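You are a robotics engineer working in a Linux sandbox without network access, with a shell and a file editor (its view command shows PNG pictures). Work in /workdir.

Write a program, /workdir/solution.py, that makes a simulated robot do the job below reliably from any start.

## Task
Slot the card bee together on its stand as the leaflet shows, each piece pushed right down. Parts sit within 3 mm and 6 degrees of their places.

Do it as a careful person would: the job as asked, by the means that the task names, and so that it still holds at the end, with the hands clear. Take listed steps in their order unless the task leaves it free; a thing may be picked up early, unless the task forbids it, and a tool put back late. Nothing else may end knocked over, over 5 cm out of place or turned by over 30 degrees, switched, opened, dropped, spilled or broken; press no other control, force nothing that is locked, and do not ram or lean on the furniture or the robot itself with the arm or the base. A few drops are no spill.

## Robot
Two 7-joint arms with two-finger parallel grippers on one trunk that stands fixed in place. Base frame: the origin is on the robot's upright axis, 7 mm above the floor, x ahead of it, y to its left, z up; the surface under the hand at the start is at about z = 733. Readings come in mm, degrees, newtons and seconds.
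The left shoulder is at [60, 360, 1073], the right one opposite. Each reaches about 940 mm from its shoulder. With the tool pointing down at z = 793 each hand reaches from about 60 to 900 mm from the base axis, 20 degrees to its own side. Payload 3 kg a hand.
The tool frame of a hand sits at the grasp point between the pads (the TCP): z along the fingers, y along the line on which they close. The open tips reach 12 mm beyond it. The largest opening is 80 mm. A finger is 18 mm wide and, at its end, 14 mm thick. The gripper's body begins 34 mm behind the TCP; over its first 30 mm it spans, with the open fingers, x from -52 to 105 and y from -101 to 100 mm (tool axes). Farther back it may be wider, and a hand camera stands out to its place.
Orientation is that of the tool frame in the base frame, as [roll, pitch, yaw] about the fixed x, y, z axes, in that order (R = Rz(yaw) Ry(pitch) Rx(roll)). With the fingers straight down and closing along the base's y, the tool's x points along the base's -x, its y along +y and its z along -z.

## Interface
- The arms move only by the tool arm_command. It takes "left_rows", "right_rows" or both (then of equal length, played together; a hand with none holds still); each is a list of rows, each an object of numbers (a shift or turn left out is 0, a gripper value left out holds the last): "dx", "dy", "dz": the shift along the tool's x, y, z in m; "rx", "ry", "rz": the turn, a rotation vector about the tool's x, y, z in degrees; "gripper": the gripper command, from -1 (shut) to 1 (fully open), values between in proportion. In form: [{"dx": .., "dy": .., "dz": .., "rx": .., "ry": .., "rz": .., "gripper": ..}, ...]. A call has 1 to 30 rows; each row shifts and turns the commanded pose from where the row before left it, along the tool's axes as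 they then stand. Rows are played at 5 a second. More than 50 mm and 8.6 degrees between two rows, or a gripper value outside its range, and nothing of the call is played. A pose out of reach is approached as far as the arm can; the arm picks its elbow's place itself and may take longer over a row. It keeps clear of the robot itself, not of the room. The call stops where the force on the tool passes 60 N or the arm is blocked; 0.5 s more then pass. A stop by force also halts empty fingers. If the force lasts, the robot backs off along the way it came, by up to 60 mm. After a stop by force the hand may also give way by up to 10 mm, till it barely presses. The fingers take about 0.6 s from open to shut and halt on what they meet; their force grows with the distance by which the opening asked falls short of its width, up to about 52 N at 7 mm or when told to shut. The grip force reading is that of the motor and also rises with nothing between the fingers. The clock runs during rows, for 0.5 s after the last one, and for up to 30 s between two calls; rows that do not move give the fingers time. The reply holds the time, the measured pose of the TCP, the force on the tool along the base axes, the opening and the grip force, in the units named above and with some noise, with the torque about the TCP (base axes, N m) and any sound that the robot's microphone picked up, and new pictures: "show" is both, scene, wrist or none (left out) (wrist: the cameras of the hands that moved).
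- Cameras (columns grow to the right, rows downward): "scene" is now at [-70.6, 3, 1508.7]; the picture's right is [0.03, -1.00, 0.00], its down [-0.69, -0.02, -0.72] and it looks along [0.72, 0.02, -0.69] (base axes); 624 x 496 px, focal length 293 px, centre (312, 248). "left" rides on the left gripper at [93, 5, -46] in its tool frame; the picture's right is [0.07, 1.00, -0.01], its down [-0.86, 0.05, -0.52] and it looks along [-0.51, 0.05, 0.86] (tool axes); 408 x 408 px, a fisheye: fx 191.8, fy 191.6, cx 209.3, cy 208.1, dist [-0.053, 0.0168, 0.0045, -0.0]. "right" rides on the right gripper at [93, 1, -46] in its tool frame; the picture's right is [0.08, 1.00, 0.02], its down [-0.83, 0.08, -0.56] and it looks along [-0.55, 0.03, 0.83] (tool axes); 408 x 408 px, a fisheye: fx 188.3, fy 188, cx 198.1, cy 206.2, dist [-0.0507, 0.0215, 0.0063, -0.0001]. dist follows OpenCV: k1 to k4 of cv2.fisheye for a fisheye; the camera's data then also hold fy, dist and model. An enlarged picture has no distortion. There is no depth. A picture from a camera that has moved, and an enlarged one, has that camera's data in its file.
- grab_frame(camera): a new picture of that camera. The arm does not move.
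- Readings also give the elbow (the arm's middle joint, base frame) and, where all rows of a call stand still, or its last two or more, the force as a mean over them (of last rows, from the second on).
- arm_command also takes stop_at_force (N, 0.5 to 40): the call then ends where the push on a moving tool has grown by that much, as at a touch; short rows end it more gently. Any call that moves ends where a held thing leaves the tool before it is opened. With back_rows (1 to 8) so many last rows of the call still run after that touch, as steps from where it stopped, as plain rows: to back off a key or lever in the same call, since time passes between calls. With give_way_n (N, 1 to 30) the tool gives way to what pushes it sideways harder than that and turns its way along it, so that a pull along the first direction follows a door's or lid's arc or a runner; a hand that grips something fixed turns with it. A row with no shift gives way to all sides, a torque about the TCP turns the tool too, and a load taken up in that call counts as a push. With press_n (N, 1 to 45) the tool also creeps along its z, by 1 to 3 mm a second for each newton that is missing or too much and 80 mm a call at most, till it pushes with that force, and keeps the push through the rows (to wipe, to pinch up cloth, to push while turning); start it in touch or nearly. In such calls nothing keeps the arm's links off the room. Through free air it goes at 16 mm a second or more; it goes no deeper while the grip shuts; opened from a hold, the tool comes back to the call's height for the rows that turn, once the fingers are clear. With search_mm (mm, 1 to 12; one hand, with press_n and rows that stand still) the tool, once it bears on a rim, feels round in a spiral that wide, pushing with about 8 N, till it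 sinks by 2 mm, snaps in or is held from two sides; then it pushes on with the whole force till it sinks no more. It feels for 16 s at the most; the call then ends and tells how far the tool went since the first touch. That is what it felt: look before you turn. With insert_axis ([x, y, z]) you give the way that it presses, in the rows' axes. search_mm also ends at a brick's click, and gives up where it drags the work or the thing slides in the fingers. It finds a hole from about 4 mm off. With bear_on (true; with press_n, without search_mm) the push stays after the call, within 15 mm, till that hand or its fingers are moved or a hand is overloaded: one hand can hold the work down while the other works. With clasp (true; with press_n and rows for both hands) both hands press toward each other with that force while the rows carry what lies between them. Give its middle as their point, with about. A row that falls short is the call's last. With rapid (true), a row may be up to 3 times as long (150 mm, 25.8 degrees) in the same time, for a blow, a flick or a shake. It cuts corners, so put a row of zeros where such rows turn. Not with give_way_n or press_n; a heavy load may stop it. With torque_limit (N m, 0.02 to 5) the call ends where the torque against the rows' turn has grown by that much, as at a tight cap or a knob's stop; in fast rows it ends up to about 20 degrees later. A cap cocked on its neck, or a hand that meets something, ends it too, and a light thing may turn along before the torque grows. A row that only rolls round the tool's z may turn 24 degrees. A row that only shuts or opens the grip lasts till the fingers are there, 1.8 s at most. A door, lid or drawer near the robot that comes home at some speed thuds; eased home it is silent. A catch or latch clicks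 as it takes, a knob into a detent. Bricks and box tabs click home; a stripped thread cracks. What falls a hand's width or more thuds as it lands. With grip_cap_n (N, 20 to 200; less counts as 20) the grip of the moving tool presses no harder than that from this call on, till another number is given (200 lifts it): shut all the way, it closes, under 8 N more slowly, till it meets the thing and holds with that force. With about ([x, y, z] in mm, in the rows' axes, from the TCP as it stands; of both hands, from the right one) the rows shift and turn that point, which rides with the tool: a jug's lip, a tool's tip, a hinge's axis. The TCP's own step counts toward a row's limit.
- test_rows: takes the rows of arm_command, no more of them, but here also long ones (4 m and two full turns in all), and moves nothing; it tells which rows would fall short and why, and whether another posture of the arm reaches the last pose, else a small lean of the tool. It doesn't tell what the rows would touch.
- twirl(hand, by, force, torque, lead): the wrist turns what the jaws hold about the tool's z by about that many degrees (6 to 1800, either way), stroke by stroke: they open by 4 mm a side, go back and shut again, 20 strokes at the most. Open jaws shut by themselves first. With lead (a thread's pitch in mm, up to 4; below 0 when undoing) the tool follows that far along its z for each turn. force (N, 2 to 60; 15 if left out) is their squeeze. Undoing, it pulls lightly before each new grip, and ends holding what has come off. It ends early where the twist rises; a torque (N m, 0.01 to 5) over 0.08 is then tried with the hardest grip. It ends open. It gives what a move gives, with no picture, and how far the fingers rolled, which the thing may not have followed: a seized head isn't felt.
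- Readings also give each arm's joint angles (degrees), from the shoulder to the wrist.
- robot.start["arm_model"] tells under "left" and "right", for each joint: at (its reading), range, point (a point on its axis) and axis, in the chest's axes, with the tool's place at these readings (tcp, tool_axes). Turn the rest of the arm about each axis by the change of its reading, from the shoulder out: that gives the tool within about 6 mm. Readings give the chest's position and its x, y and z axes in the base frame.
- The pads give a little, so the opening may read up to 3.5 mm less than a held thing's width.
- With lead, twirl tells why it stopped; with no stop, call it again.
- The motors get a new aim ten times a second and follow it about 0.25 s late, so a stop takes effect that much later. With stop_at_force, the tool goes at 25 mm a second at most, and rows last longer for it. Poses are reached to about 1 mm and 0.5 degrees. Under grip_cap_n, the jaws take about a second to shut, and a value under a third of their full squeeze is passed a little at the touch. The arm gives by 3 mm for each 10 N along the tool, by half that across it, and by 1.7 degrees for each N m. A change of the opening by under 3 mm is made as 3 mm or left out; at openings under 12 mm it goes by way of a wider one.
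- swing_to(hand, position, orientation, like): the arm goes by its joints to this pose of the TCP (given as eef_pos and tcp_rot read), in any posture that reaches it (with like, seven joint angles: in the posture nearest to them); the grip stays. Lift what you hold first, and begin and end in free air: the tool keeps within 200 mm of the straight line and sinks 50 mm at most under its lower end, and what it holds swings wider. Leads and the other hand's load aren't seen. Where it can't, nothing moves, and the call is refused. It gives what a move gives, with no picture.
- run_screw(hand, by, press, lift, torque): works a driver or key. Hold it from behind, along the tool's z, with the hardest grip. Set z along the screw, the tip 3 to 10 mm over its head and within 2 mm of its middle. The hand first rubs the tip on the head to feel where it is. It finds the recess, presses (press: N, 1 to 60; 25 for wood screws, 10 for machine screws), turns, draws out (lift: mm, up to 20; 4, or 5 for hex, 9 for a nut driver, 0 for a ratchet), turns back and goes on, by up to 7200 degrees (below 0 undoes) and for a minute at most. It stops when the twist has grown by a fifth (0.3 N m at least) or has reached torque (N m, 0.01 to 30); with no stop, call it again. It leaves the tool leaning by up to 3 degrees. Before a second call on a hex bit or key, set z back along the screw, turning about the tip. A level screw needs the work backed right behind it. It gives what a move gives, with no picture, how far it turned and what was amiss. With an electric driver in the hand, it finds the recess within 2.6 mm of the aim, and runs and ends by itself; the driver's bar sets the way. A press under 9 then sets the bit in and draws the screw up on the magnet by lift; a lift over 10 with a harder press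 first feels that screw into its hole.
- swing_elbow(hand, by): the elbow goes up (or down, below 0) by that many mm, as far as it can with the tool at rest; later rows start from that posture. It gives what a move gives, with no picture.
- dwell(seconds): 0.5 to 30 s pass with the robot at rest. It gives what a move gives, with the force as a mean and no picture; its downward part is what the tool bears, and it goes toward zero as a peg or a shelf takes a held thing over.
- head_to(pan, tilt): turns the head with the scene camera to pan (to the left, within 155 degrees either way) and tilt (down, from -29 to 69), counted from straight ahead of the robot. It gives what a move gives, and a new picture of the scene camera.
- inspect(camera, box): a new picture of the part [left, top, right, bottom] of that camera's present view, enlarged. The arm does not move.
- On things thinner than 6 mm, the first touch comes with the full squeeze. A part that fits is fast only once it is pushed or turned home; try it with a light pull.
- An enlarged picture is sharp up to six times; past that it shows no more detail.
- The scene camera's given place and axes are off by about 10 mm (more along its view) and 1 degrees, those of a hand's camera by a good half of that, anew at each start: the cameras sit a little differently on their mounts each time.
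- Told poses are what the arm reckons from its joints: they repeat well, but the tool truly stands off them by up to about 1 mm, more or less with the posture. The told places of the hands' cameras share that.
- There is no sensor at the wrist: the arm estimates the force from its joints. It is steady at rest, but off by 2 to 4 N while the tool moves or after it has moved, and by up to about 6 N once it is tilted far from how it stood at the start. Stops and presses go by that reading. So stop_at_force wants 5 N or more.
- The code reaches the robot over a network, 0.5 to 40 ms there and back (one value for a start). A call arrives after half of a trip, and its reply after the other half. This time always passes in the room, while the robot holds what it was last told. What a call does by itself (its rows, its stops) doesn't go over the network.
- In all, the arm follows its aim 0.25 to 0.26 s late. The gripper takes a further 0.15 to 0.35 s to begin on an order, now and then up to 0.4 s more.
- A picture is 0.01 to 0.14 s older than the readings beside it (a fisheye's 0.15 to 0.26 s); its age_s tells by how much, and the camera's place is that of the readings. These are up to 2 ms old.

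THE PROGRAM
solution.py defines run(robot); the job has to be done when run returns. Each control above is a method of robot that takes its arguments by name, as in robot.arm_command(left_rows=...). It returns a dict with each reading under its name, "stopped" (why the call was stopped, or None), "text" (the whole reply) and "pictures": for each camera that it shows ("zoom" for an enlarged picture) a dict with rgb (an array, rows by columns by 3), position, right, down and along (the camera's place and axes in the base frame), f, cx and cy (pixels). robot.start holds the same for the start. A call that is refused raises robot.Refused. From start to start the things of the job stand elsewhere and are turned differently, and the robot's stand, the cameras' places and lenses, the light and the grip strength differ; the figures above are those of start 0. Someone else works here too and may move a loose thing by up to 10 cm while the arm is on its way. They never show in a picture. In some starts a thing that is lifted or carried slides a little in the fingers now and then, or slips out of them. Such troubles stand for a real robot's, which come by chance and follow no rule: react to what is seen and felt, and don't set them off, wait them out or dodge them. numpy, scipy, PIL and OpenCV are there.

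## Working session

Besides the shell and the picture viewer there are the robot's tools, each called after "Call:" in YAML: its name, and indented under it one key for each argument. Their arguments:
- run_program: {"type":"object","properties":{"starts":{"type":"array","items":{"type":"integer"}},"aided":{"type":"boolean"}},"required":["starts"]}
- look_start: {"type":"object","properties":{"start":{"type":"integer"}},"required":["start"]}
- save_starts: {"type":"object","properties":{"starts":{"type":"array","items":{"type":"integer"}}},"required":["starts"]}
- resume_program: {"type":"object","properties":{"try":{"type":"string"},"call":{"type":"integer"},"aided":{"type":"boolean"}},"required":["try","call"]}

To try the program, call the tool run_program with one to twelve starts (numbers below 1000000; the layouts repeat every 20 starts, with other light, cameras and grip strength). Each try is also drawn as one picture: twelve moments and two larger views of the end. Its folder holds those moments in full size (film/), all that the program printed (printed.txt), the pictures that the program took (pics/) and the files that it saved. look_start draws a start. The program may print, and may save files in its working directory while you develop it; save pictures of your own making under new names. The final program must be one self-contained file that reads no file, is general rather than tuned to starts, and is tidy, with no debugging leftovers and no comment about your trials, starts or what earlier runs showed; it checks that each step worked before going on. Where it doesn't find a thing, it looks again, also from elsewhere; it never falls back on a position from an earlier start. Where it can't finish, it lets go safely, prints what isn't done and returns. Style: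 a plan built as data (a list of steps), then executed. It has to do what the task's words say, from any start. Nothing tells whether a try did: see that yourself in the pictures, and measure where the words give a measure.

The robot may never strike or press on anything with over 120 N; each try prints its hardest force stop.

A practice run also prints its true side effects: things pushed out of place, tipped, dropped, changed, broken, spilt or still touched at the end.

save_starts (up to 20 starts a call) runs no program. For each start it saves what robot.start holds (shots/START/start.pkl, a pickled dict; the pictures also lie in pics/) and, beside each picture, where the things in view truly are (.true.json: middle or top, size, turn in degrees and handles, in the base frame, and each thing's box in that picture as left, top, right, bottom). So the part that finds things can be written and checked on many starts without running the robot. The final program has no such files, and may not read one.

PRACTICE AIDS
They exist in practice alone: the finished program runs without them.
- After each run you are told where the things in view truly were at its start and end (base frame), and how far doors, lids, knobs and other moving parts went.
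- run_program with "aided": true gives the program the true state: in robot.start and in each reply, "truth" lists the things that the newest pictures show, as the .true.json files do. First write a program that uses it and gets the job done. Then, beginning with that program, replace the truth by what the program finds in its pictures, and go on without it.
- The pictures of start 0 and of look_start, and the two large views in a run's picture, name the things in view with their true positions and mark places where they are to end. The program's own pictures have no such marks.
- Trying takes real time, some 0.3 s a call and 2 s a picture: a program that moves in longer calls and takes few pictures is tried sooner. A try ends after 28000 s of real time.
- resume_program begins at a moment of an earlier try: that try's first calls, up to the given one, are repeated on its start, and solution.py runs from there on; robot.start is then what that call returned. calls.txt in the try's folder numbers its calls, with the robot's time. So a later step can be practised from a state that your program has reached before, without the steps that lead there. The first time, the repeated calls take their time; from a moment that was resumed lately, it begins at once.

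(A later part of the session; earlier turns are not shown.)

```bash
cd /workdir && cat src/d_scene.py
```

```text
# ---------------------------------------------------------------------------- keeping track of the work

ON_TABLE = np.array([1, 1, 0, 0, 0, 0.5])
IN_PLANE = np.array([1, 0, 1, 0, 1.5, 0])
ANYHOW = np.array([1, 1, 1, 2.5, 2.5, 2.5])
PLAY = np.array([0.4, 0.4, 0.4, 1.0, 1.0, 2.0])
ARM_ERROR = np.array([0.7, 0.7, 0.7, 0, 0, 0])
MOUNT_ERROR = np.array([4, 4, 6, 0.4, 0.4, 0.4])
SEEN, SURE = 0.5, 0.7


def table_poses(xs, ys, headings):
    x, y, heading = np.array(list(itertools.product(xs, ys, headings)), float).T
    return poses_from(np.c_[x, y, np.zeros((len(x), 3)), heading])


def scatter(pose, ranges, count):
    """Poses spread evenly round a pose, by up to so much along and about its axes."""
    return pose @ poses_from(np.random.default_rng(1).uniform(-1, 1, (count, 6)) * ranges)


def fares(spots, toll):
    """The cost of going straight from each spot to each other one; `toll` prices each mm by its place."""
    return 20 + norm(spots[:, None] - spots) * toll(np.linspace(spots[:, None], spots[None], 16)).mean(axis=0)


class Workshop:
    """The robot's cameras and its picture of where everything is."""

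    def __init__(self, robot):
        self.robot = robot
        self.arm, self.helper = self.arms = Arm(robot, "left"), Arm(robot, "right")
        self.cameras = {owner: Camera() for owner in (*self.arms, None)}
        self.scene_lens = robot.start["pictures"]["scene"]
        self.size = Size()
        self.table = Frame(local=shift(z=738))
        self.slab = Part(SLAB, parent=self.table)
        self.rack, self.stand = (Part(shape, self.size, self.table) for shape in (RACK, STAND))
        self.pieces = [Part(shape, self.size, self.rack) for shape, *_ in STOCK]
        self.things, self.searched = [], []
        self.rack_home = None
        self.swerves = itertools.cycle((0, 25, -25, 12, -12))

    def with_things(self, parts):
        return self.things + [part for part in parts if part not in self.things]

    def others(self, part):
        return [thing for thing in self.things if not thing.rides_on(part)]

    def riders(self, part):
        return [thing for thing in self.things if thing.rides_on(part)]

    @property
    def held(self):
        return next((piece for piece in self.pieces if piece.parent is self.arm.tool), None)

    @property
    def bay(self):
        """The working arm's free place on the table: the left corner, or for the right arm the middle."""
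        along = -150 if self.arm.side > 0 else self.slab.inside((400, 100, 0))[1]
        return self.slab.outside((140 if self.arm.side > 0 else 90, along, 0))

    # -- looking

    def look(self, arm, target, radius):
        """An enlarged picture of what lies within `radius` of the target; without an arm, from the head."""
        if arm and arm.swaying:
            arm.play([{}])
        lens = arm.lens if arm else self.scene_lens
        pose = (arm.tool.pose @ arm.camera_in_tool if arm else camera_pose(lens)) @ self.cameras[arm].mount.local
        local = moved(np.linalg.inv(pose), target)
        extent = np.array(lens["rgb"].shape[1::-1])
        half = extent * np.clip(lens["f"] * np.arctan(radius / norm(local)) / extent[1], 1 / 12, 0.3)
        centre = np.clip(pixels_of(lens, local), half, extent - half)
        box = np.rint(np.r_[centre - half, centre + half]).astype(int).tolist()
        picture = self.robot.inspect(camera=arm.name if arm else "scene", box=box)["pictures"]["zoom"]
        hands = [part for one in self.arms for part in one.parts if one is not arm or part.shape is FINGER]
        spots = (self.table.pose @ table_poses(range(250, 850, 10), range(-600, 800, 10), [0]))[:, :3, 3]
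        return View(picture, self.cameras[arm], hands, self.things, spots[self.inland(spots) > 10])

    def travel(self, arm, pose):
        """Takes a hand to a pose, over the top of everything."""
        height = max(self.table.place[2] + 235, min(arm.tool.place[2], pose[2, 3]))
        up, over = (shift(z=max(0, height - end[2, 3])) @ end for end in (arm.tool.pose, pose))
        if arm.move(up, over):
            arm.straighten(over)
        if norm(arm.tool.place - over[:3, 3]) > 25:
            raise Trouble(f"the {arm.name} arm did not get to its aim")
        arm.go(over, pose)

    def park(self, arm):
        laden = self.held and arm is self.arm
        pose = pointing_down(self.bay + 235 * UP if laden else (500, 620 * arm.side, 1000), 180)
        if np.abs(step_between(arm.tool.pose, pose)).max() > 10:
            self.travel(arm, pose)

    def park_both(self):
        self.park(self.helper)
        self.park(self.arm)

    def lookout(self, arm, target, heading, distance, slope=1.4, lean=0):
        """The tool pose from which the hand's camera looks down on the target from `heading`."""
        eye = target + distance * unit(towards(heading) + slope * UP)
        return pointing_down(eye, heading) @ turn("y", lean) @ shift(*-arm.camera_in_tool[:3, 3])

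    def look_from(self, arm, target, heading, distance, radius):
        self.travel(arm, self.lookout(arm, target, heading, distance))
        return self.look(arm, target, radius)

    def look_round(self, target, radius):
        """Views of a place from the head, and from two sides by the nearer hand."""
        arm = self.helper if self.held else min(self.arms, key=lambda arm: arm.distance_to(target))
        headings = [heading for heading in range(60, 301, 10) if arm.reaches(self.lookout(arm, target, heading, 320))]
        views, middle = [self.look(None, target, radius)], 180 + next(self.swerves)
        for wish in (middle + 40 * arm.side, middle - 40 * arm.side)[:len(headings)]:
            views.append(self.look_from(arm, target, min(headings, key=lambda one: abs(one - wish)), 320, radius))
        self.park(arm)
        return views

    # -- fitting

    def fit(self, parts, views, free, reach, tries=200):
        fit(list(itertools.product(parts, views)), free, self.with_things(parts), reach, tries)

    def belief(self, part, views):
        """From 0 to 1: how well the views bear out the part's edges and colours, and if a loose piece can rest so."""
        things = self.with_things([part])
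        belief = agreement(part, views, things) * min(1.0, colour_share(part, views, things) / 0.75)
        if part in self.pieces and part.parent is self.table and (part.shape is not BODY or part.pose[2, 2] < 0.9):
            gap = self.clearance(part.skin, [np.eye(4)], self.others(part) + [self.slab])[0]
            belief *= np.interp(gap, (-7, -2.5, 4, 10), (0.3, 1, 1, 0.7))
        return belief

    def try_poses(self, part, views, poses, spread, tries=400):
        """Fits the part from each pose and keeps the best result; returns the belief in it."""
        results = []
        for pose in poses:
            part.put(pose, part.parent)
            self.fit([part], views, {part: np.multiply(spread, 0.6)}, 1.5 * max(spread[:3]), tries)
            results.append((self.belief(part, views), part.local))
        belief, part.local = max(results, key=lambda result: result[0])
        return belief

    def evidence_for(self, part, views):
        return [Evidence(view, part, self.others(part) + [self.slab] * (part in self.pieces)) for view in views]

    def find(self, part, views, guesses, spread, count=3):
        """Puts the part at the pose near the guesses that the views bear out best; returns the belief in it."""
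        return self.try_poses(part, views, search(part, self.evidence_for(part, views), guesses, spread, count), spread)

    def find_turn(self, piece, views, spread):
        """Tries a disc every way round in its plane, since only its slots and its flat tell."""
        angles = range(0, 360, 15) if piece.shape in (LARGE_DISC, YELLOW_DISC, SMALL_DISC) else (0, -12, 12)
        self.try_poses(piece, views, [piece.pose @ turn("y", angle) for angle in angles], spread + (0, 0, 0, 0, 5, 0), 40)
        return self.try_poses(piece, views, [piece.pose], spread)

    # -- the first survey

    def sight_pads(self, arm):
        """Learns how a hand's camera sits from its pictures of the finger pads."""
        sights = []
        for opening, aims in ((12, [0]), (80, [-45, 45])):
            arm.grip(opening)
            arm.play([{}])
            pads = [Part(PAD, local=finger.pose) for finger in arm.parts[:2]]
            for aim in aims:
                view = self.look(arm, moved(arm.tool.pose, (4, aim, 0)), 27)
                view.hands = pads
                sights += [(pad, view) for pad in pads]
        for share in (1.0, 0.3):
            fit(sights, {self.cameras[arm].mount: share * MOUNT_ERROR}, [], 12 * share, 3000)
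        return sights

    def spot_rack_and_stand(self):
        """Finds both roughly, in one wide picture of the table."""
        view = self.look(None, moved(self.table.pose, (620, -40, 0)), 480)
        for part, headings in ((self.rack, range(-140, -39, 10)), (self.stand, range(-170, 0, 20))):
            guesses = self.table.pose @ table_poses(range(420, 880, 15), range(-520, 520, 15), headings)
            part.put(search(part, self.evidence_for(part, [view]), guesses, 10 * ON_TABLE, 1)[0], self.table)
            if colour_share(part, [view], self.things) < 0.4:
                raise Trouble(f"the {part.shape.name} was not found")
            self.things.append(part)
        if self.stand.pose[1, 0] > 0:  # the stand is the same from both ends; the tail goes right, as in the leaflet
            self.stand.local = self.stand.local @ turn("z", 180)
        return view

    def measure_stand(self, views):
        """Fits the stand, and with it the table's height and the size of the kit."""
        guesses = scatter(self.stand.pose, (50, 40, 16, 0, 0, 15), 20000)
        evidence = [Evidence(view, self.stand, []) for view in views]
        pose = search(self.stand, evidence, guesses, (4, 4, 4, 0, 0, 3), 1)[0]
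        self.table.local = shift(z=pose[2, 3])
        self.stand.put(pose, self.table)
        for share in (1.0, 0.3):
            self.fit([self.stand], views, {self.stand: 3 * share * ON_TABLE, self.table: (0, 0, 4 * share, 0, 0, 0),
                                           self.size: 0.05 * share, **{view.stance: 2 * ARM_ERROR for view in views}},
                     12 * share, 2000)
        if self.belief(self.stand, views) < SEEN:
            raise Trouble("the stand was not found")

    def align_scene_camera(self, wide, views, spotted):
        """Learns how the scene camera sits from the rack and the stand, which the hands have measured."""
        mount = self.cameras[None].mount
        error = (self.rack.place + self.stand.place) / 2 - spotted
        mount.local = mount.local @ shift(*error @ wide.pose[:3, :3])
        self.fit([self.rack, self.stand], [wide], {mount: (6, 6, 25, 0, 0, 1.2)}, 30, 3000)
        self.fit([self.rack, self.stand], views, {mount: (10, 10, 10, 0.6, 0.6, 0.6)}, 10, 300)

    def find_stock(self, views):
        """Finds each piece in or beside its holder."""
        for piece, (shape, x, y, _, across) in zip(self.pieces, STOCK):
            foot = shape.skin[shape.skin[:, 2] < shape.low[2] + 1].mean(axis=0)
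            stood = self.rack.pose @ shift(*np.multiply((x, y, 8), self.size.value)) @ turn("z", 90 * across)
            guesses = scatter(stood, (18, 20, 0, 4, 0, 25), 3000) @ shift(*-foot * self.size.value)
            if self.find(piece, views, guesses, (2.5, 2.5, 0.5, 2, 1, 4), 2) > 0.3:
                self.things.append(piece)

    def find_table_edge(self, view, ends, inward, slides, turns=(0,)):
        """Slides the table's outline till the line between `ends` lies where the top first gives way."""
        steps = np.array([[*np.multiply(inward, slide), 0, 0, angle] for slide in slides for angle in turns])
        poses, line = self.slab.pose @ poses_from(steps), np.linspace(*ends, 40)
        inner, outer = (swept(poses, line + np.multiply(inward, offset)) for offset in (3, -3))
        seen = view.shows(outer.reshape(-1, 3), self.things + view.hands).reshape(len(poses), -1)
        inner, outer = view.pixels(inner), view.pixels(outer)
        change = norm(np.log((sample(view.image, inner) + 1) / (sample(view.image, outer) + 1)))
        merit = (np.minimum(change, 0.12) * seen * (view.colour_at(TABLE, inner) > 0.2)).sum(1) / (seen.sum(1) + 4)
        plain = merit > 0.75 * merit.max()
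        depth = steps[:, :3] @ inward
        self.slab.put(poses[np.argmax(merit * (depth > depth[plain].max() - 6))], self.table)

    def find_table(self, front_view, side_view):
        self.slab.local = np.eye(4)
        self.find_table_edge(front_view, ((0, -250, 0), (0, 250, 0)), (1, 0, 0), range(150, 480, 2),
                             np.arange(-15, 15, 0.25))
        self.find_table_edge(side_view, ((20, 0, 0), (600, 0, 0)), (0, -1, 0), range(-1000, -400, 2))

    def survey(self):
        """Finds the table, the rack, the stand and the pieces, and learns how the cameras sit."""
        left, right = self.arms
        self.things, self.size.value, swerve = [], 1.0, next(self.swerves)
        self.cameras = {owner: Camera() for owner in self.cameras}
        self.slab.local = shift(390, 600)
        self.park_both()
        self.scene_lens = self.robot.head_to(pan=0, tilt=48)["pictures"]["scene"]
        wide = self.spot_rack_and_stand()
        spotted = (self.rack.place + self.stand.place) / 2
        rack_aim, stand_aim = self.rack.place + 30 * UP, self.stand.place + 15 * UP
        scene_views = [self.look(None, rack_aim, 170), self.look(None, stand_aim, 100)]
        table_views = [self.look(None, moved(self.table.pose, aim), 260) for aim in ((320, 0, 0), (560, 720, 0))]
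        pad_sights = self.sight_pads(left) + self.sight_pads(right)
        rack_views = [self.look_from(left, rack_aim, 145 + swerve / 2, 350, 210)]
        self.park(left)
        rack_views.append(self.look_from(right, rack_aim, 220 + swerve / 2, 350, 210))
        stand_views = [self.look_from(right, stand_aim, heading + swerve, 310, 115) for heading in (170, 255)]

        self.measure_stand(stand_views)
        self.find(self.rack, rack_views, scatter(self.rack.pose, (60, 60, 0, 0, 0, 60), 20000), 6 * ON_TABLE, 2)
        self.fit([self.rack], rack_views, {self.rack: 2 * ON_TABLE, self.size: 0.01,
                                           **{view.stance: 2 * ARM_ERROR for view in rack_views}}, 6, 500)
        self.align_scene_camera(wide, scene_views, spotted)
        rack_views.append(scene_views[0])
        self.find_stock(rack_views)
        stock = self.things[2:]
        hand_views = rack_views[:2] + stand_views
        for view in hand_views:
            view.stance.local = np.eye(4)
        fit(pad_sights + list(itertools.product([self.rack, self.stand], hand_views + scene_views))
            + list(itertools.product(stock, rack_views)),
            {self.rack: ON_TABLE, self.stand: ON_TABLE, self.table: (0, 0, 2, 0, 0, 0), self.size: 0.01,
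             **{camera.mount: MOUNT_ERROR / 2 for camera in self.cameras.values()},
             **{view.stance: ARM_ERROR for view in hand_views}, **{piece: (1, 1, 1, 1, 0.5, 1) for piece in stock}},
            self.things, 4, 1)
        self.find_table(*table_views)
        DEBUG('survey', [round(self.belief(t, rack_views), 2) for t in self.things], views=table_views, extra=[self.slab])
        sights = [(self.rack, view) for view in rack_views] + [(self.stand, view) for view in stand_views + scene_views[1:]]
        if min(self.belief(part, [view]) for part, view in sights) < 0.45:
            raise Trouble("the views of the rack and the stand do not agree")
        self.things = [thing for thing in self.things if thing not in stock or self.belief(thing, rack_views) > SEEN]
        self.rack_home = self.rack.local[:3, 3]

    # -- finding things again

    def lose(self, piece):
        piece.put(piece.pose, self.table)
        self.things.remove(piece)

    def refind(self, base):
        """Finds the rack or the stand again, and checks which pieces are still in place on it."""
        riders, radius = self.riders(base), norm(base.shape.high) + 35
        view = self.look(None, base.place + 30 * UP, radius + 110)
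        self.fit(riders, [view], {base: 4 * ON_TABLE}, 12, 600)
        if self.belief(base, [view]) < SURE:
            guesses = scatter(base.pose, (140, 140, 0, 0, 0, 60), 20000)
            poses = search(base, self.evidence_for(base, [view]), guesses, 8 * ON_TABLE, 2)
            self.try_poses(base, [view], [base.pose, *poses], 8 * ON_TABLE)
        views = self.look_round(base.place + 40 * UP, radius)
        self.fit(riders, views, {base: 3 * ON_TABLE, **{view.stance: 2 * ARM_ERROR for view in views}}, 8, 600)
        if self.belief(base, views) < SEEN:
            raise Trouble(f"the {base.shape.name} was not found again")
        pieces = [piece for piece in riders if piece is not base]
        if pieces:
            self.fit(pieces, views, {piece: PLAY for piece in pieces}, 2, 1)
        for piece in pieces:
            if self.belief(piece, views) < SURE and self.riders(piece) == [piece]:
                self.fit([piece], views, {piece: 3 * PLAY}, 6, 400)
        DEBUG('refind', base.shape.name, base.place, [round(self.belief(t, views), 2) for t in riders], views=views)
        for piece in [piece for piece in pieces if self.belief(piece, views) < (0.4 if base is self.stand else 0.62)]:
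            self.lose(piece)
        return views

    def whereabouts(self, piece, views):
        """The places within reach where a lost piece may be, the likeliest first."""
        grid = moved(self.table.pose, np.moveaxis(np.mgrid[200:900:8, -800:900:8, 3:160:8], 0, -1))
        traces = traces_in(self.evidence_for(piece, views), grid)
        odds = gaussian_filter(traces, (1.5, 1.5, 0.7)) - gaussian_filter(traces, (6, 6, 0.7))
        odds *= (self.inland(grid) > 0) & (np.minimum(*(arm.distance_to(grid) for arm in self.arms)) < REACH + 20)
        odds *= (grid[..., 2] < self.table.place[2] + 80) | (self.off_bee(grid) < 10)
        odds /= 1 + norm((grid - piece.middle)[..., :2]) / 300
        for place in self.searched:
            odds[norm(grid - place) < 50] /= 2
        while odds.max() > 0:
            place = grid[np.unravel_index(np.argmax(odds), odds.shape)]
            DEBUG('odds', place, round(odds.max(), 3))
            yield place
            odds[norm(grid - place) < 70] = 0

    def pin_down(self, piece, views, place):
        """Fits a piece that is somewhere about a place, however it lies; returns the belief in it."""
        radius = piece.shape.radius
        grid = scatter(shift(*place), (radius, radius, 50, 0, 0, 0), 60000)[:, :3, 3]
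        weights = traces_in(self.evidence_for(piece, views), grid) ** 2 + 1e-12
        middles = [scatter(shift(*np.average(grid, 0, weights)), (span, span, 8, 0, 0, 0), 12000) for span in (6, radius / 2)]
        spun, turned = scatter(np.eye(4), (0, 0, 0, 0, 0, 180), 3000), scatter(np.eye(4), (0, 0, 0, 150, 150, 150), 18000)
        turns = np.vstack([turned[::2], spun @ turn("x", 90), spun @ turn("x", -90), turned[1::2]])
        anyhow = np.vstack([np.vstack(middles) @ turns, np.vstack(middles) @ turns[::-1]])
        sunk = scatter(shift(z=-40), (10, 10, 40, 0, 0, 0), 5000) @ scatter(piece.pose, (0, 0, 0, 12, 12, 12), 5000)
        guesses = np.vstack([sunk, anyhow @ shift(*-piece.shape.middle * self.size.value)])
        self.find(piece, views, guesses, 4 * ANYHOW, 5)
        return self.find_turn(piece, views, 2 * ANYHOW)

    def lay_flat(self, piece):
        """Puts the model of a piece flat on the table."""
        level = about(piece.middle, turn_onto(piece.upper_normal, UP))
        piece.put(shift(z=self.table.place[2] + CARD / 2 - piece.middle[2]) @ level @ piece.pose, self.table)

    def seek(self, piece, views):
        """Looks for a lost piece: by its colour in the views given, then closely at the likeliest places."""
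        last = piece.local
        for place in itertools.islice(self.whereabouts(piece, views), 3):
            close = self.look_round(place, piece.shape.radius + 55)
            self.fit(self.things, close, {view.stance: 2 * ARM_ERROR for view in close}, 5)
            belief = self.pin_down(piece, close, place)
            DEBUG('seek', piece.shape.name, place, piece.middle, piece.upper_normal.round(2).tolist(), belief, views=close, extra=[piece])
            if belief > 0.6:
                piece.put(piece.pose, self.table if self.off_rack(piece.middle) > 0 else self.rack)
                if piece.skin[:, 2].max() < self.table.place[2] + 7.5:
                    self.lay_flat(piece)
                self.things.append(piece)
                return
            piece.local = last
            self.searched.append(place)

    def take_stock(self):
        """Finds everything again, since a mishap may have moved any of it."""
        self.park_both()
        views = self.refind(self.stand)
        if self.held:
            return
        self.arm.grip(80)
        views += self.refind(self.rack)
        for piece in self.pieces:
            if piece.parent is self.table and piece in self.things:
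                self.lose(piece)
        lost = [piece for piece in self.pieces if piece not in self.things]
        if lost:
            views += [self.look(None, moved(self.table.pose, (560, y, 0)), 340) for y in (400, -250)]
            views.append(self.look(self.arm, moved(self.table.pose, (480, 580, 0)), 400))
        for piece in lost:
            self.seek(piece, views)

    # -- room to move

    def clearance(self, points, poses, things, enough=12.0):
        """For each pose, the least distance from the things to the points when these are carried there."""
        least, points = np.full(len(poses), float(enough)), swept(poses, points)
        low, high = points.min(axis=(0, 1)), points.max(axis=(0, 1))
        for thing in things:
            if norm(np.clip(thing.middle, low, high) - thing.middle) > 1.2 * thing.shape.radius + enough:
                continue
            local = thing.inside(points)
            near = ((local > thing.shape.low - enough) & (local < thing.shape.high + enough)).all(axis=-1)
            np.minimum.at(least, np.nonzero(near)[0], thing.shape.distance(local[near]) * thing.size.value)
        return least

    def hand_clearance(self, poses, opening, things):
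        first, second, palm = hand_parts(np.eye(4), opening)
        return np.minimum(self.clearance(np.vstack([first.skin, second.skin])[::2], poses, things),
                          self.clearance(palm.skin, poses, things + [self.slab], 16) - 4)

    def is_clear(self, poses, load, things, needed):
        """At which of the tool poses the hand and the points of its load keep far enough from the things."""
        return ((self.clearance(load, poses, things) > needed)
                & (self.hand_clearance(poses, 2 * CARD, things) > np.maximum(needed - 1.5, 0)))

    def way_through(self, stops, load, things, toll, room):
        """The cheapest clear way from the first tool pose to the last by way of some others, or None.

        `load` holds points that go with the tool, `toll` prices the places that they pass, and
        `room` tells for each distance from the start how far they have to keep from the things."""
        stops = [stops[0], *filter(self.arm.reaches, stops[1:-1]), stops[-1]]

        def is_clear(poses):
            return self.is_clear(poses, load, things, room(norm((np.array(poses) - stops[0])[:, :3, 3])))

        turns = np.array([self.arm.wrist_turn(pose) for pose in stops])
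        costs = fares(swept(stops, load).mean(axis=1), toll) + np.abs(turns[:, None] - turns) / 4
        costs[:, ~is_clear(stops)] = 0
        passed = set()
        for _ in range(120):
            before = dijkstra(costs, indices=0, return_predecessors=True)[1]
            way = [len(stops) - 1]
            while way[0] > 0:
                way.insert(0, before[way[0]])
            if way[0] < 0:
                return None
            for first, last in itertools.pairwise(way):
                if (first, last) in passed or is_clear(self.arm.poses_between(stops[first], stops[last], 7, 4)).all():
                    passed.add((first, last))
                else:
                    costs[first, last] = 0
                    break
            else:
                return [stops[index] for index in way]
        return None

    def off_rack(self, points):
        """How far outside the rack's board the points lie, seen from above."""
        return outward(np.abs(self.rack.inside(points)[..., :2]) - BOARD.high[:2]) * self.size.value

    def off_bee(self, points):
        """How far outside the room taken by the stand and the bee the points lie, seen from above."""
        return outward(np.abs(self.stand.inside(points)[..., :2]) - (103, 45)) * self.size.value

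    def off_work(self, points):
        return np.minimum(self.off_rack(points), self.off_bee(points))

    def inland(self, points):
        """How far inside the table's front and left edges the points lie."""
        return (self.slab.inside(points)[..., :2] * (1, -1)).min(axis=-1)
```

```bash
cd /workdir && cat src/e_handling.py
```

```text
# ---------------------------------------------------------------------------- handling the pieces

# Where the finger tips go on each kind of piece: beside its middle line, and above the end of its slot.
Grip = namedtuple("Grip", "beside above")
GRIPS = {BODY: Grip((-12,), 10), LARGE_DISC: Grip((0,), 28.5), YELLOW_DISC: Grip((-15, 15), 18),
         SMALL_DISC: Grip((-14, 14), 13), FEELERS: Grip((-17, 17), 31), WING: Grip((0,), 50)}
PICK_OPENING, RELEASE_OPENING, WIDE_OPENING, PUSH_OPENING = 12.0, 7.5, 24.0, 6.0
SKEW = 20.0
SKIM = -0.6


def planar(vectors):
    """Vectors seen from above, as complex numbers."""
    return vectors[..., 0] + 1j * vectors[..., 1]


def spatial(number):
    return np.array([number.real, number.imag, 0.0])


class Cradles:
    """All the ways to set both open finger tips against the rim of a lying piece, so that they form a V."""

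    def __init__(self, piece):
        self.piece = piece
        axes = np.exp(1j * np.radians(np.arange(0, 180, 6)))[:, None]
        lanes, half = np.arange(-piece.shape.radius - 20, piece.shape.radius + 20), FINGER.high[0]
        rim = (planar(piece.outside(piece.shape.edges.points[piece.shape.edges.colours == RIM]) - piece.middle) / axes)[:, None]
        across = np.where(np.abs(rim.real - lanes[:, None]) < half, rim.imag, np.nan)
        sides = np.array([np.fmin.reduce(across, axis=-1), np.fmax.reduce(across, axis=-1)])
        slopes = (np.roll(sides, -3, axis=-1) - np.roll(sides, 3, axis=-1)) / 6
        normals = np.exp(1j * np.arctan(slopes)) * np.reshape((1j, -1j), (2, 1, 1))
        usable = (np.abs(normals.sum(axis=0)) > 0.9) & (np.abs(sides[1] - sides[0] - 46) < 32)
        self.normals = (normals * axes)[:, usable]
        self.contacts = ((lanes + half * np.clip(5 * normals.real, -1, 1) + 1j * sides) * axes)[:, usable]
        self.spots = ((lanes + 1j * sides.mean(axis=0)) * axes)[usable]
        self.headings = np.broadcast_to(np.angle(axes, deg=True), usable.shape)[usable]
        self.openings = (sides[1] - sides[0])[usable]

    def suiting(self, twist):
        """Those that guide the piece along a twist with little friction: tool pose, opening and the way in."""
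        travel = planar(moved(twist, self.piece.middle))
        force, moment = travel / abs(travel), twist[1, 0] / abs(travel) * (0.6 * self.piece.shape.radius) ** 2
        moments = moment + np.reshape((-1, 1), (2, 1, 1)) * (0.4 * abs(moment) + 6)
        span = self.contacts[1] - self.contacts[0]
        second = span / np.abs(span) * (np.linspace(-1.2, 1.2, 25)[:, None]
                                        + 1j * (moments - (self.contacts[0].conj() * force).imag) / np.abs(span))
        slants = np.abs(np.angle([(force - second) / self.normals[0], second / self.normals[1]], deg=True))
        slants = slants.max(axis=0).min(axis=1).max(axis=0)
        order = np.argsort(slants + 10 * np.abs(np.abs(self.normals.sum(axis=0)) - 1.3) + 200 / self.openings)
        for index, flip in itertools.product(order[slants[order] < 26][:60:6], (0, 180)):
            yield (pressing(self.piece.middle + spatial(self.spots[index]), self.headings[index] + flip, 0),
                   self.openings[index], unit(spatial(self.normals[:, index].sum())))


class Handler(Workshop):
    """Gets a piece into the fingers, however it stands or lies, and carries it."""

    def holding(self):
        return 0.8 < self.arm.opening < 4.4

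    # -- a piece that stands

    def holds_on(self, piece, leans=(0, -25, 25, -50, 50)):
        """The ways to hold a piece for slotting it in, as tool poses in its frame."""
        grip = GRIPS[piece.shape]
        return [shift(*np.multiply((x, 0, grip.above), self.size.value)) @ turn("y", lean) @ pointing_down(TIP * UP, flip)
                for x in grip.beside for lean in leans for flip in (0, 180)]

    def merit_of(self, piece, pose, opening):
        """How well the hand gets to this pose at the piece; minus infinity if it does not."""
        if hand_tilt(pose) > 55 or not self.arm.reaches(pose):
            return -np.inf
        room = self.hand_clearance([pose @ shift(z=-back) for back in (0, 12, 30, 60)], opening, self.others(piece)).min()
        if room < 0:
            return -np.inf
        return (min(room, 3) - hand_tilt(pose) / 6 - abs(self.arm.wrist_turn(pose)) / 200
                - self.arm.distance_to(pose[:3, 3]) / 100)

    def best_hold(self, piece, seats):
        """The hold that suits both where the piece stands and one of the seats, or None."""
        if piece.upper_normal[2] > 0.5:
            return None
        options = []
        for hold in self.holds_on(piece):
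            merit = self.merit_of(piece, piece.pose @ hold, PICK_OPENING - 2)
            if merit > -np.inf:
                options.append((merit + max(self.merit_of(piece, seat @ hold, RELEASE_OPENING) for seat in seats), hold))
        merit, hold = max(options, key=lambda option: option[0], default=(-np.inf, None))
        return hold if merit > -np.inf else None

    def look_aslant(self, piece, pose):
        """A view of the piece's face from beside and above a tool pose at it."""
        sides = [shift(z=100) @ pose @ shift(y=side) for side in (-90, 90)]
        aside = min(sides, key=lambda side: self.arm.distance_to(side[:3, 3]) - 5 * side[2, 3])
        if norm((self.arm.tool.pose - pose)[:2, 3]) < 30:
            self.arm.go(shift(z=100) @ pose, aside)
        else:
            self.travel(self.arm, aside)
        return self.look(self.arm, piece.middle, 110)

    def take(self, piece, hold, opening=PICK_OPENING):
        """Grips a standing piece by its faces, well centred so that nothing is jolted."""
        arm, name = self.arm, piece.shape.name
        arm.grip(opening)
        views = [self.look_aslant(piece, piece.pose @ hold)]
        before = piece.pose  # DEBUG
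        base = next(base for base in (self.rack, self.stand, piece) if piece.rides_on(base))
        self.fit(self.riders(base), views, {base: 2.5 * ON_TABLE}, 8, 400)
        self.fit([piece], views, {piece: (1, 1, 0.5, 2, 1, 2)}, 5, 400)
        if self.belief(piece, views) < 0.6:
            DEBUG('take0', name, step_between(before, piece.pose), self.belief(piece, views), views=views)
            raise Trouble(f"the {name} is not where it was")
        arm.go(piece.pose @ hold @ shift(z=-70), piece.pose @ hold @ shift(z=-34), pace=25)
        arm.settle(piece.pose @ hold @ shift(z=-32), (1, 0.6, 3))
        views.append(self.look(arm, piece.middle + 10 * UP, 55))
        middle = piece.pose  # DEBUG
        self.fit(self.riders(base), views, {base: 1.5 * ON_TABLE, views[0].stance: 2 * ARM_ERROR,
                                            self.table: (0, 0, 0.5, 0, 0, 0)}, 5, 400)
        self.fit([piece], views, {piece: (0.5, 1, 0.5, 1, 0.5, 1.5), views[0].stance: ARM_ERROR}, 4, 600)
        DEBUG('take', name, step_between(before, middle), step_between(middle, piece.pose), views[0].stance.place, [round(self.belief(piece, [v]), 2) for v in views], round(hand_tilt(piece.pose @ hold)), views=views)
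        if self.belief(piece, views[1:]) < 0.6:
            raise Trouble(f"the {name} is not where it was")
        if not arm.move(piece.pose @ hold @ shift(z=-26), piece.pose @ hold, pace=5, stop_at_force=8):
            raise Trouble(f"the fingers met something at the {name}")
        arm.settle(piece.pose @ hold, (1.0, 0.25, 1.0))
        self.close_on(piece)

    def close_on(self, piece):
        arm, opening = self.arm, self.arm.opening
        piece.put(piece.pose, arm.tool)
        arm.grip(0, grip_cap_n=60)
        if arm.opening > CARD + 1.4:  # a piece that is gripped askew needs room to swing
            arm.move(shift(z=12) @ arm.tool.pose, pace=3)
        if not self.holding():
            DEBUG('grip', arm.opening)
            arm.grip(opening)
            self.lose(piece)
            raise Trouble(f"the {piece.shape.name} is not alone between the fingers")
        normal = piece.local[:3, 1]
        piece.local = turn_onto(normal, (0, np.sign(normal[1]), 0)) @ piece.local
        piece.local[1, 3] = 0

    def carry(self, piece, end):
        """Takes the held piece to the tool pose `end`: clear of everything, low and over bare table where it can."""
        arm = self.arm
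        start = shift(z=22) @ arm.tool.pose
        places = [start[:3, 3]]
        for heading in hand_heading(start) + np.arange(0, 360, 45):
            line = start[:3, 3] + np.outer(np.arange(10, 400, 10), towards(heading))
            places.append(line[np.argmax(self.off_work(line) > 45)])
        places += [self.rack.outside((BOARD.high + 50) * (x, y, 0)) for x in (-1, 1) for y in (-1, 1)]
        beside = [self.stand.outside(towards(heading) * (195, 125, 0)) for heading in range(0, 360, 45)]
        lifts = [shift(*place[:2] - start[:2, 3], lift) @ start for place in places for lift in (0, 25, 50, 85)]
        turned = [shift(*place[:2] - end[:2, 3], height - end[2, 3]) @ end for place in places[1:] + beside
                  for height in (start[2, 3], start[2, 3] + 85, end[2, 3])]

        def toll(spots):
            return (1 + (spots[..., 2] - self.table.place[2]) / 50 + 9 * (self.inland(spots) < 90)
                    + 8 * (self.off_work(spots) < 25))

        way = self.way_through(lifts + turned + [end], moved(np.linalg.inv(arm.tool.pose), piece.skin[::2]),
                               self.others(piece) + [self.slab] + self.helper.parts[:3], toll,
                               lambda distance: np.minimum(1.5 + distance / 20, 7))
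        DEBUG('route', way and [(pose[:3, 3] - self.table.place).round().tolist() for pose in way])
        if way is None:
            high = self.table.place[2] + 260
            way = [start, *(shift(z=high - pose[2, 3]) @ pose for pose in (start, end)), end]
        arm.go(start, pace=6)
        arm.go(*way[1:], pace=22, twist=6)

    # -- a piece that lies

    def stroke(self, way, opening, depth, pace=5.0):
        """Lowers the finger tips till they touch, aims `depth` below the touch, and follows the way."""
        arm = self.arm
        arm.grip(opening)
        self.travel(arm, way[0] @ shift(z=-100))
        arm.go(way[0] @ shift(z=-30), shift(z=10) @ way[0], pace=15)
        untouched = arm.move(shift(z=-6) @ way[0], pace=1.2, stop_at_force=6)
        level = shift(z=-1 if untouched else arm.tool.place[2] - way[0][2, 3] - depth)
        for first, last in itertools.pairwise(way):
            if not arm.move(level @ first, level @ last, pace=pace, twist=pace / 2, stop_at_force=15 + 20 * (depth > 0)):
                break
        DEBUG('stroke', arm.name, way[0][:3, 3], round(hand_heading(way[0])), round(hand_tilt(way[0])), round(opening), untouched, round(level[2, 3], 1), step_between(level @ way[-1], arm.tool.pose)[:3], arm.force)
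        arm.move(shift(z=depth + 5) @ arm.tool.pose, pace=1.5)
        arm.go(arm.tool.pose @ shift(z=-100), pace=20)

    def sight_lying(self, piece):
        """Measures a piece that lies on the table near the hand."""
        near_bee = self.off_bee(piece.middle) < 160
        self.arm.go(shift(z=120 * near_bee) @ self.arm.tool.pose,
                    pointing_down(piece.middle + (115 + 120 * near_bee) * UP, hand_heading(self.arm.tool.pose)))
        view = self.look(self.arm, piece.middle, piece.shape.radius + 45)
        before = piece.pose  # DEBUG
        if self.try_poses(piece, [view], [piece.pose], 4 * IN_PLANE) < 0.85:
            self.find(piece, [view], scatter(piece.pose, (40, 0, 40, 0, 180, 0), 10000), 4 * IN_PLANE)
            self.find_turn(piece, [view], 2 * IN_PLANE)
        DEBUG('lying', step_between(before, piece.pose)[::2], round(self.belief(piece, [view]), 2), views=[view], extra=[self.slab])
        if self.belief(piece, [view]) < 0.6:
            raise Trouble(f"the {piece.shape.name} did not slide along")
        return view

    def push(self, piece, motions):
        """Pushes a lying piece along an arc, by the first of the motions for which there is a cradle and room."""
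        cradles, others = Cradles(piece), self.others(piece)
        for motion in motions:
            twist = logm(motion).real
            length = norm(moved(twist, piece.middle))
            arc = expm(np.linspace(0, twist, 4 * int(max(length / 60, abs(twist[1, 0]) * 6) + 1) + 1))
            inland, room = self.inland(swept(arc, [piece.middle])), self.clearance(piece.skin[::2], arc, others)
            if (length < 0.5 or inland.min() < min(inland[0], inland[-1], 45) - 1
                    or (room < np.minimum(room[0] - 0.5 + np.linspace(0, length / 20, len(arc)), 8)).any()):
                continue
            for pose, opening, way_in in cradles.suiting(twist):
                start = shift(*-9 * way_in) @ pose
                way = [start, *arc[::4] @ pose, motion @ shift(*-3 * way_in) @ pose]
                if (all(map(self.arm.reaches, way)) and self.hand_clearance([start], opening, self.things)[0] > 2.5
                        and self.hand_clearance(arc @ pose, opening, others).min() > 2.5):
                    DEBUG('push', piece.shape.name, piece.middle, moved(motion, piece.middle), round(np.degrees(twist[1, 0])))
                    self.stroke(way, opening, SKIM)
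                    piece.put(motion @ piece.pose, self.table)
                    return self.sight_lying(piece)
        return None

    def legs_towards(self, piece, goal):
        """Motions of a lying piece that bring it nearer to a pose, by way of bare table; the best first."""
        def toll(spots):
            return (1 + np.interp(self.off_work(spots), (0, 40, piece.shape.radius + 50), (60, 6, 0))
                    + np.interp(self.inland(spots), (0, 45, 90), (60, 4, 0))
                    + np.interp(self.arm.distance_to(spots), (270, 330, REACH - 100, REACH), (30, 0, 0, 10)))

        spots = np.array([piece.middle, moved(goal, piece.shape.middle * self.size.value)] + [
            piece.middle + length * towards(heading) for length in (45, 100, 170, 260) for heading in range(0, 360, 20)])
        costs = fares(spots, toll)
        left = dijkstra(costs, indices=1)
        swing = wrapped(heading_of(goal[:, 2]) - heading_of(piece.pose[:, 2]))
        legs = [(left[index] + 4 * abs(wrapped(swing - part)), index, part) for index in range(1, len(spots))
                for part in {np.clip(swing, -100, 100), swing / 2, 0, -35, 35}
                if norm(spots[index] - spots[0]) < 300 and (index == 1 or self.inland(spots[index]) > 45)]
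        for rest, index, part in sorted(legs, key=lambda leg: leg[0] + 0.9 * costs[0, leg[1]]):
            if rest < left[0] + 4 * abs(swing) - 10:
                yield shift(*(spots[index] - spots[0])[:2]) @ about(piece.middle, turn("z", part))

    def shepherd(self, piece, goal, within):
        """Pushes a lying piece leg by leg till it is within so many mm and degrees of a pose."""
        for _ in range(14):
            if (np.abs(step_between(goal, piece.pose)) < within).all():
                return True
            if not self.push(piece, self.legs_towards(piece, goal)):
                break
        return False

    def brink_grip(self, piece):
        """The level tool pose for taking a piece at the front or the left edge, and that edge."""
        margin = max(piece.shape.high[0], -piece.shape.low[0]) + 35
        options = []
        for inward, along, heading in (((1, 0, 0), (0, -1, 0), -SKEW), ((0, -1, 0), (1, 0, 0), SKEW - 90)):
            spot = np.multiply(along, margin) + CARD / 2 * UP
            pose = self.slab.pose @ pointing_down(spot, heading - 90) @ turn("x", 90) @ shift(z=-TIP - 7.5)
            edge = (np.multiply(along, margin - 25), np.multiply(along, margin + 110)), inward
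            options.append((abs(self.arm.distance_to(pose[:3, 3]) - 400), pose, edge))
        for _, pose, edge in sorted(options, key=lambda option: option[0]):
            if self.arm.could_follow([one @ shift(z=-45) for one in self.raising(pose, 70)[::-1]] + [pose]):
                return np.linalg.inv(self.slab.pose) @ pose, edge
        raise Trouble("the table's edge is out of reach")

    @staticmethod
    def raising(pose, length):
        """Tool poses that raise a lying piece like a lid, about a line `length` ahead of the level hand."""
        ahead, hinge = pose[:3, 2], moved(pose, (0, 0, length))
        axis = unit(np.cross(UP, ahead))
        return [shift(*(60 * ahead + 10 * UP) * angle / 90) @ about(hinge, poses_from([0, 0, 0, *angle * axis])) @ pose
                for angle in range(0, 91, 18)]

    def sight_edge(self, ends, inward):
        view = self.look_from(self.arm, self.slab.outside(np.mean(ends, axis=0)), 180 if inward[1] else 90, 280, 150)
        before = self.slab.pose  # DEBUG
        self.find_table_edge(view, ends, inward, np.arange(-40, 40, 1.0), np.arange(-2, 2.1, 0.5))
        self.fit([self.slab], [view], {self.slab: 2 * ON_TABLE}, 5)
        DEBUG('edge', inward, step_between(before, self.slab.pose), views=[view], extra=[self.slab])

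    def push_to_brink(self, piece):
        """Pushes a lying piece till its top juts over the table's edge; returns the hold there, or None."""
        level, edge = self.brink_grip(piece)
        self.sight_edge(*edge)
        holds = [hold for hold in self.holds_on(piece, [0]) if (piece.pose @ hold)[2, 1] * level[2, 1] > 0]

        def short_of_brink(hold, distance):
            return self.slab.pose @ level @ shift(z=distance) @ np.linalg.inv(hold)

        hold = max(holds, key=lambda hold: self.inland(moved(short_of_brink(hold, 0), piece.shape.middle)))
        for _ in range(10):
            miss = step_between(self.slab.pose @ level, piece.pose @ hold)
            gap = -self.inland(moved(piece.pose @ hold, [(-9, 0, TIP), (9, 0, TIP)])).max()
            DEBUG('miss', miss[::2], round(gap, 1))
            if abs(miss[4]) > 10 + miss[2] / 10 or abs(miss[0]) > 20 + miss[2] / 4 or miss[2] > 110:
                if not self.shepherd(piece, short_of_brink(hold, 75), 14):
                    break
            elif 2 < gap < 7:
                return hold
            else:
                aim = short_of_brink(hold, 14 * (miss[2] > 30))
                view = self.push(piece, [aim @ hold @ turn("y", share * miss[4]) @ np.linalg.inv(piece.pose @ hold)
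                                         for share in (0, 0.5, 1)])
                if not view:
                    break
                self.fit([self.slab], [view], {self.slab: ON_TABLE}, 3)
        return None

    def take_at_brink(self, piece):
        """Takes a lying piece by its faces at the table's edge. The right arm only passes it on to the left."""
        arm = self.arm
        if arm.side < 0:
            way = (self.bay - piece.middle)[:2]
            return norm(way) > 90 and self.shepherd(piece, shift(*way) @ piece.pose, 60)
        hold = self.push_to_brink(piece)
        if hold is None:
            return False
        pose = shift(z=1) @ piece.pose @ hold
        arc = self.raising(pose, hold[2, 3] - piece.shape.low[2] * self.size.value)
        arm.grip(WIDE_OPENING)
        self.travel(arm, arc[-1] @ shift(z=-45))
        arm.go(*(one @ shift(z=-45) for one in arc[::-1]), twist=6)
        arm.settle(pose @ shift(z=-40), (1, 1, 2))
        arm.move(pose, pace=5, stop_at_force=10)
        self.close_on(piece)
        arm.go(*(shift(z=4) @ one for one in arc), pace=12, twist=6)
        arm.raise_elbow()
        return True

    # -- a piece that leans or is lodged

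    def slides_of(self, piece):
        """Straight slides towards the bare table, the best first: the way, its shifts, and the gain at each."""
        base = self.rack if self.off_rack(piece.middle) < self.off_bee(piece.middle) else self.stand
        slides, skin = [], piece.skin[::3]
        for heading in heading_of(base.pose[:, 0]) + np.arange(0, 360, 15):
            shifts = np.array([shift(*length * towards(heading)) for length in range(0, 140, 7)])
            room, middles = self.clearance(skin, shifts, self.others(piece)), swept(shifts, [piece.middle])[:, 0]
            gains = np.minimum(self.off_work(swept(shifts, skin)), 50).mean(axis=1) - np.arange(len(shifts))
            free = (room > min(-2.5, room[0] - 1)) & (self.inland(middles) > 45)
            slides.append((towards(heading), shifts, (gains - gains[0]) * np.cumprod(free)))
        return [slide for slide in sorted(slides, key=lambda slide: -slide[2].max())[:10] if slide[2].max() > 3]

    def slide_from(self, piece, spots, shifts, gains, depth):
        """Makes a slide with the finger tips on the first of the spots at which the hand has room for it."""
        others = self.others(piece) + [self.slab]
        for spot in spots:
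            poses = [pressing(spot, heading_of(shifts[1, :, 3]) + swing, lean)
                     for lean in (12, -17, 42) for swing in (0, 180, 30, -30, 150, -150, 90, -90)]
            for pose in filter(self.arm.reaches, poses):
                if self.hand_clearance([pose, pose @ shift(z=-25)], PUSH_OPENING, others + [piece] * (depth < 0)).min() > 1.2:
                    free = self.hand_clearance(shifts @ pose, PUSH_OPENING, others) > 1.2
                    gained = gains * np.cumprod(free & [self.arm.reaches(one) for one in shifts @ pose])
                    if gained.max() > max(3, gains.max() / 3):
                        DEBUG('slide', piece.shape.name, depth, round(gained.max()), shifts[np.argmax(gained), :2, 3])
                        self.stroke([pose, shifts[np.argmax(gained)] @ pose], PUSH_OPENING, depth, 4)
                        piece.put(shifts[np.argmax(gained)] @ piece.pose, self.table)
                        return True
        return False

    def shove_clear(self, piece):
        """Pushes a piece by its rim off what it lies on or against."""
        middle_plane = piece.outside(piece.shape.skin * (1, 0, 1))
        for way, shifts, gains in self.slides_of(piece):
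            lane = middle_plane[np.abs((middle_plane - piece.middle) @ np.cross(UP, way)) < 10]
            rear = lane[np.argmin(lane @ way)]
            if self.slide_from(piece, [rear - back * way - sink * UP for sink in (9, 4, 0, -1) for back in (8, 15, 22)],
                               shifts, gains, SKIM):
                return True
        return False

    def drag_clear(self, piece):
        """Draws a piece a short way by a light press on its face, where its rim is out of reach."""
        faces = piece.shape.faces
        inner = (faces.normals @ piece.pose[2, :3] > 0.6) & (piece.shape.solids[0].flat_distance(faces.points) < -4)
        spots = piece.outside(faces.points[inner])
        spots = spots[np.argsort(norm(spots - piece.middle) + 4 * spots[:, 2])][::len(spots) // 12 + 1]
        return any(self.slide_from(piece, spots, shifts[:5], gains[:5], 3) for _, shifts, gains in self.slides_of(piece)[:4])

    def pinches_on(self, piece):
        """Ways to pinch whatever part of a piece is uppermost, as tool poses."""
        normal, skin = piece.upper_normal, piece.skin
        level = unit(np.cross(normal, UP))
        plane = np.eye(4)
        plane[:3] = np.c_[level, normal, np.cross(level, normal), piece.middle]
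        slant = 90 - angle_between(normal, UP)
        for lean, across in itertools.product((0, -25, 25), (0, -10, 10, -20, 20, -40, 40)):
            lane = plane @ turn("y", lean) @ shift(x=across)
            points = moved(np.linalg.inv(lane), skin)
            top = points[np.abs(points[:, 0]) < 3, 2].max(initial=-999)
            if (piece.distance(moved(lane, [(x, 0, top - 7) for x in (-3, 0, 3)])) < 0).sum() >= 2:
                for mismatch, flip in itertools.product({min(slant, limit) for limit in (0, 12, 25)}, (0, 180)):
                    yield lane @ shift(z=top - 6) @ turn("x", -mismatch) @ pointing_down((TIP - 7) * UP, flip)

    def fish_out(self, piece):
        """Pinches a piece that cannot be used as it stands, and lays it on the bare table."""
        options = [(self.merit_of(piece, pose, 18) - norm((pose[:3, 3] - piece.middle)[:2]) / 30
                    - 20 * abs(pose[:3, 2] @ piece.upper_normal), pose) for pose in self.pinches_on(piece)]
        merit, pose = max(options, key=lambda option: option[0], default=(-np.inf, None))
        if merit == -np.inf:
            return False
        self.take(piece, np.linalg.inv(piece.pose) @ pose, 18)
        self.lay_down(piece)
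        return True

    def lay_down(self, piece):
        """Lays the held piece on the arm's free place, tipping it away from the edges."""
        arm = self.arm
        pose = pointing_down(self.bay, 225) @ turn("x", -25)
        lowest = moved(pose @ piece.local, piece.shape.skin * self.size.value)[:, 2].min()
        pose = shift(z=max(self.table.place[2] - lowest + 2, 25)) @ pose
        self.carry(piece, shift(z=20) @ pose)
        arm.move(pose, pace=4, stop_at_force=8)
        arm.grip(70)
        self.lose(piece)
        arm.rise(60, pace=15)

    def retrieve(self, piece):
        """Brings a piece that cannot be taken as it is a stage further, in the best way for which there is room."""
        flat = piece.skin[:, 2].max() < self.table.place[2] + 2 * CARD
        try:
            for action in (self.take_at_brink if flat else self.fish_out, self.shove_clear, self.drag_clear):
                for self.arm, self.helper in (self.arms, self.arms[::-1]):
                    self.park_both()
                    if action(piece):
                        return
        finally:
            self.arm, self.helper = self.arms
        raise Trouble(f"there is no room for the fingers at the {piece.shape.name}")

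    def fetch(self, piece, seats):
        """Gets the piece into the fingers so that it can be put into one of the seats."""
        for _ in range(6):
            if piece not in self.things:
                raise Trouble(f"the {piece.shape.name} was not found")
            hold = self.best_hold(piece, seats)
            if hold is None:
                self.retrieve(piece)
            else:
                self.take(piece, hold)
            if self.held:
                return
            self.take_stock()
        raise Trouble(f"the {piece.shape.name} does not come free")
```

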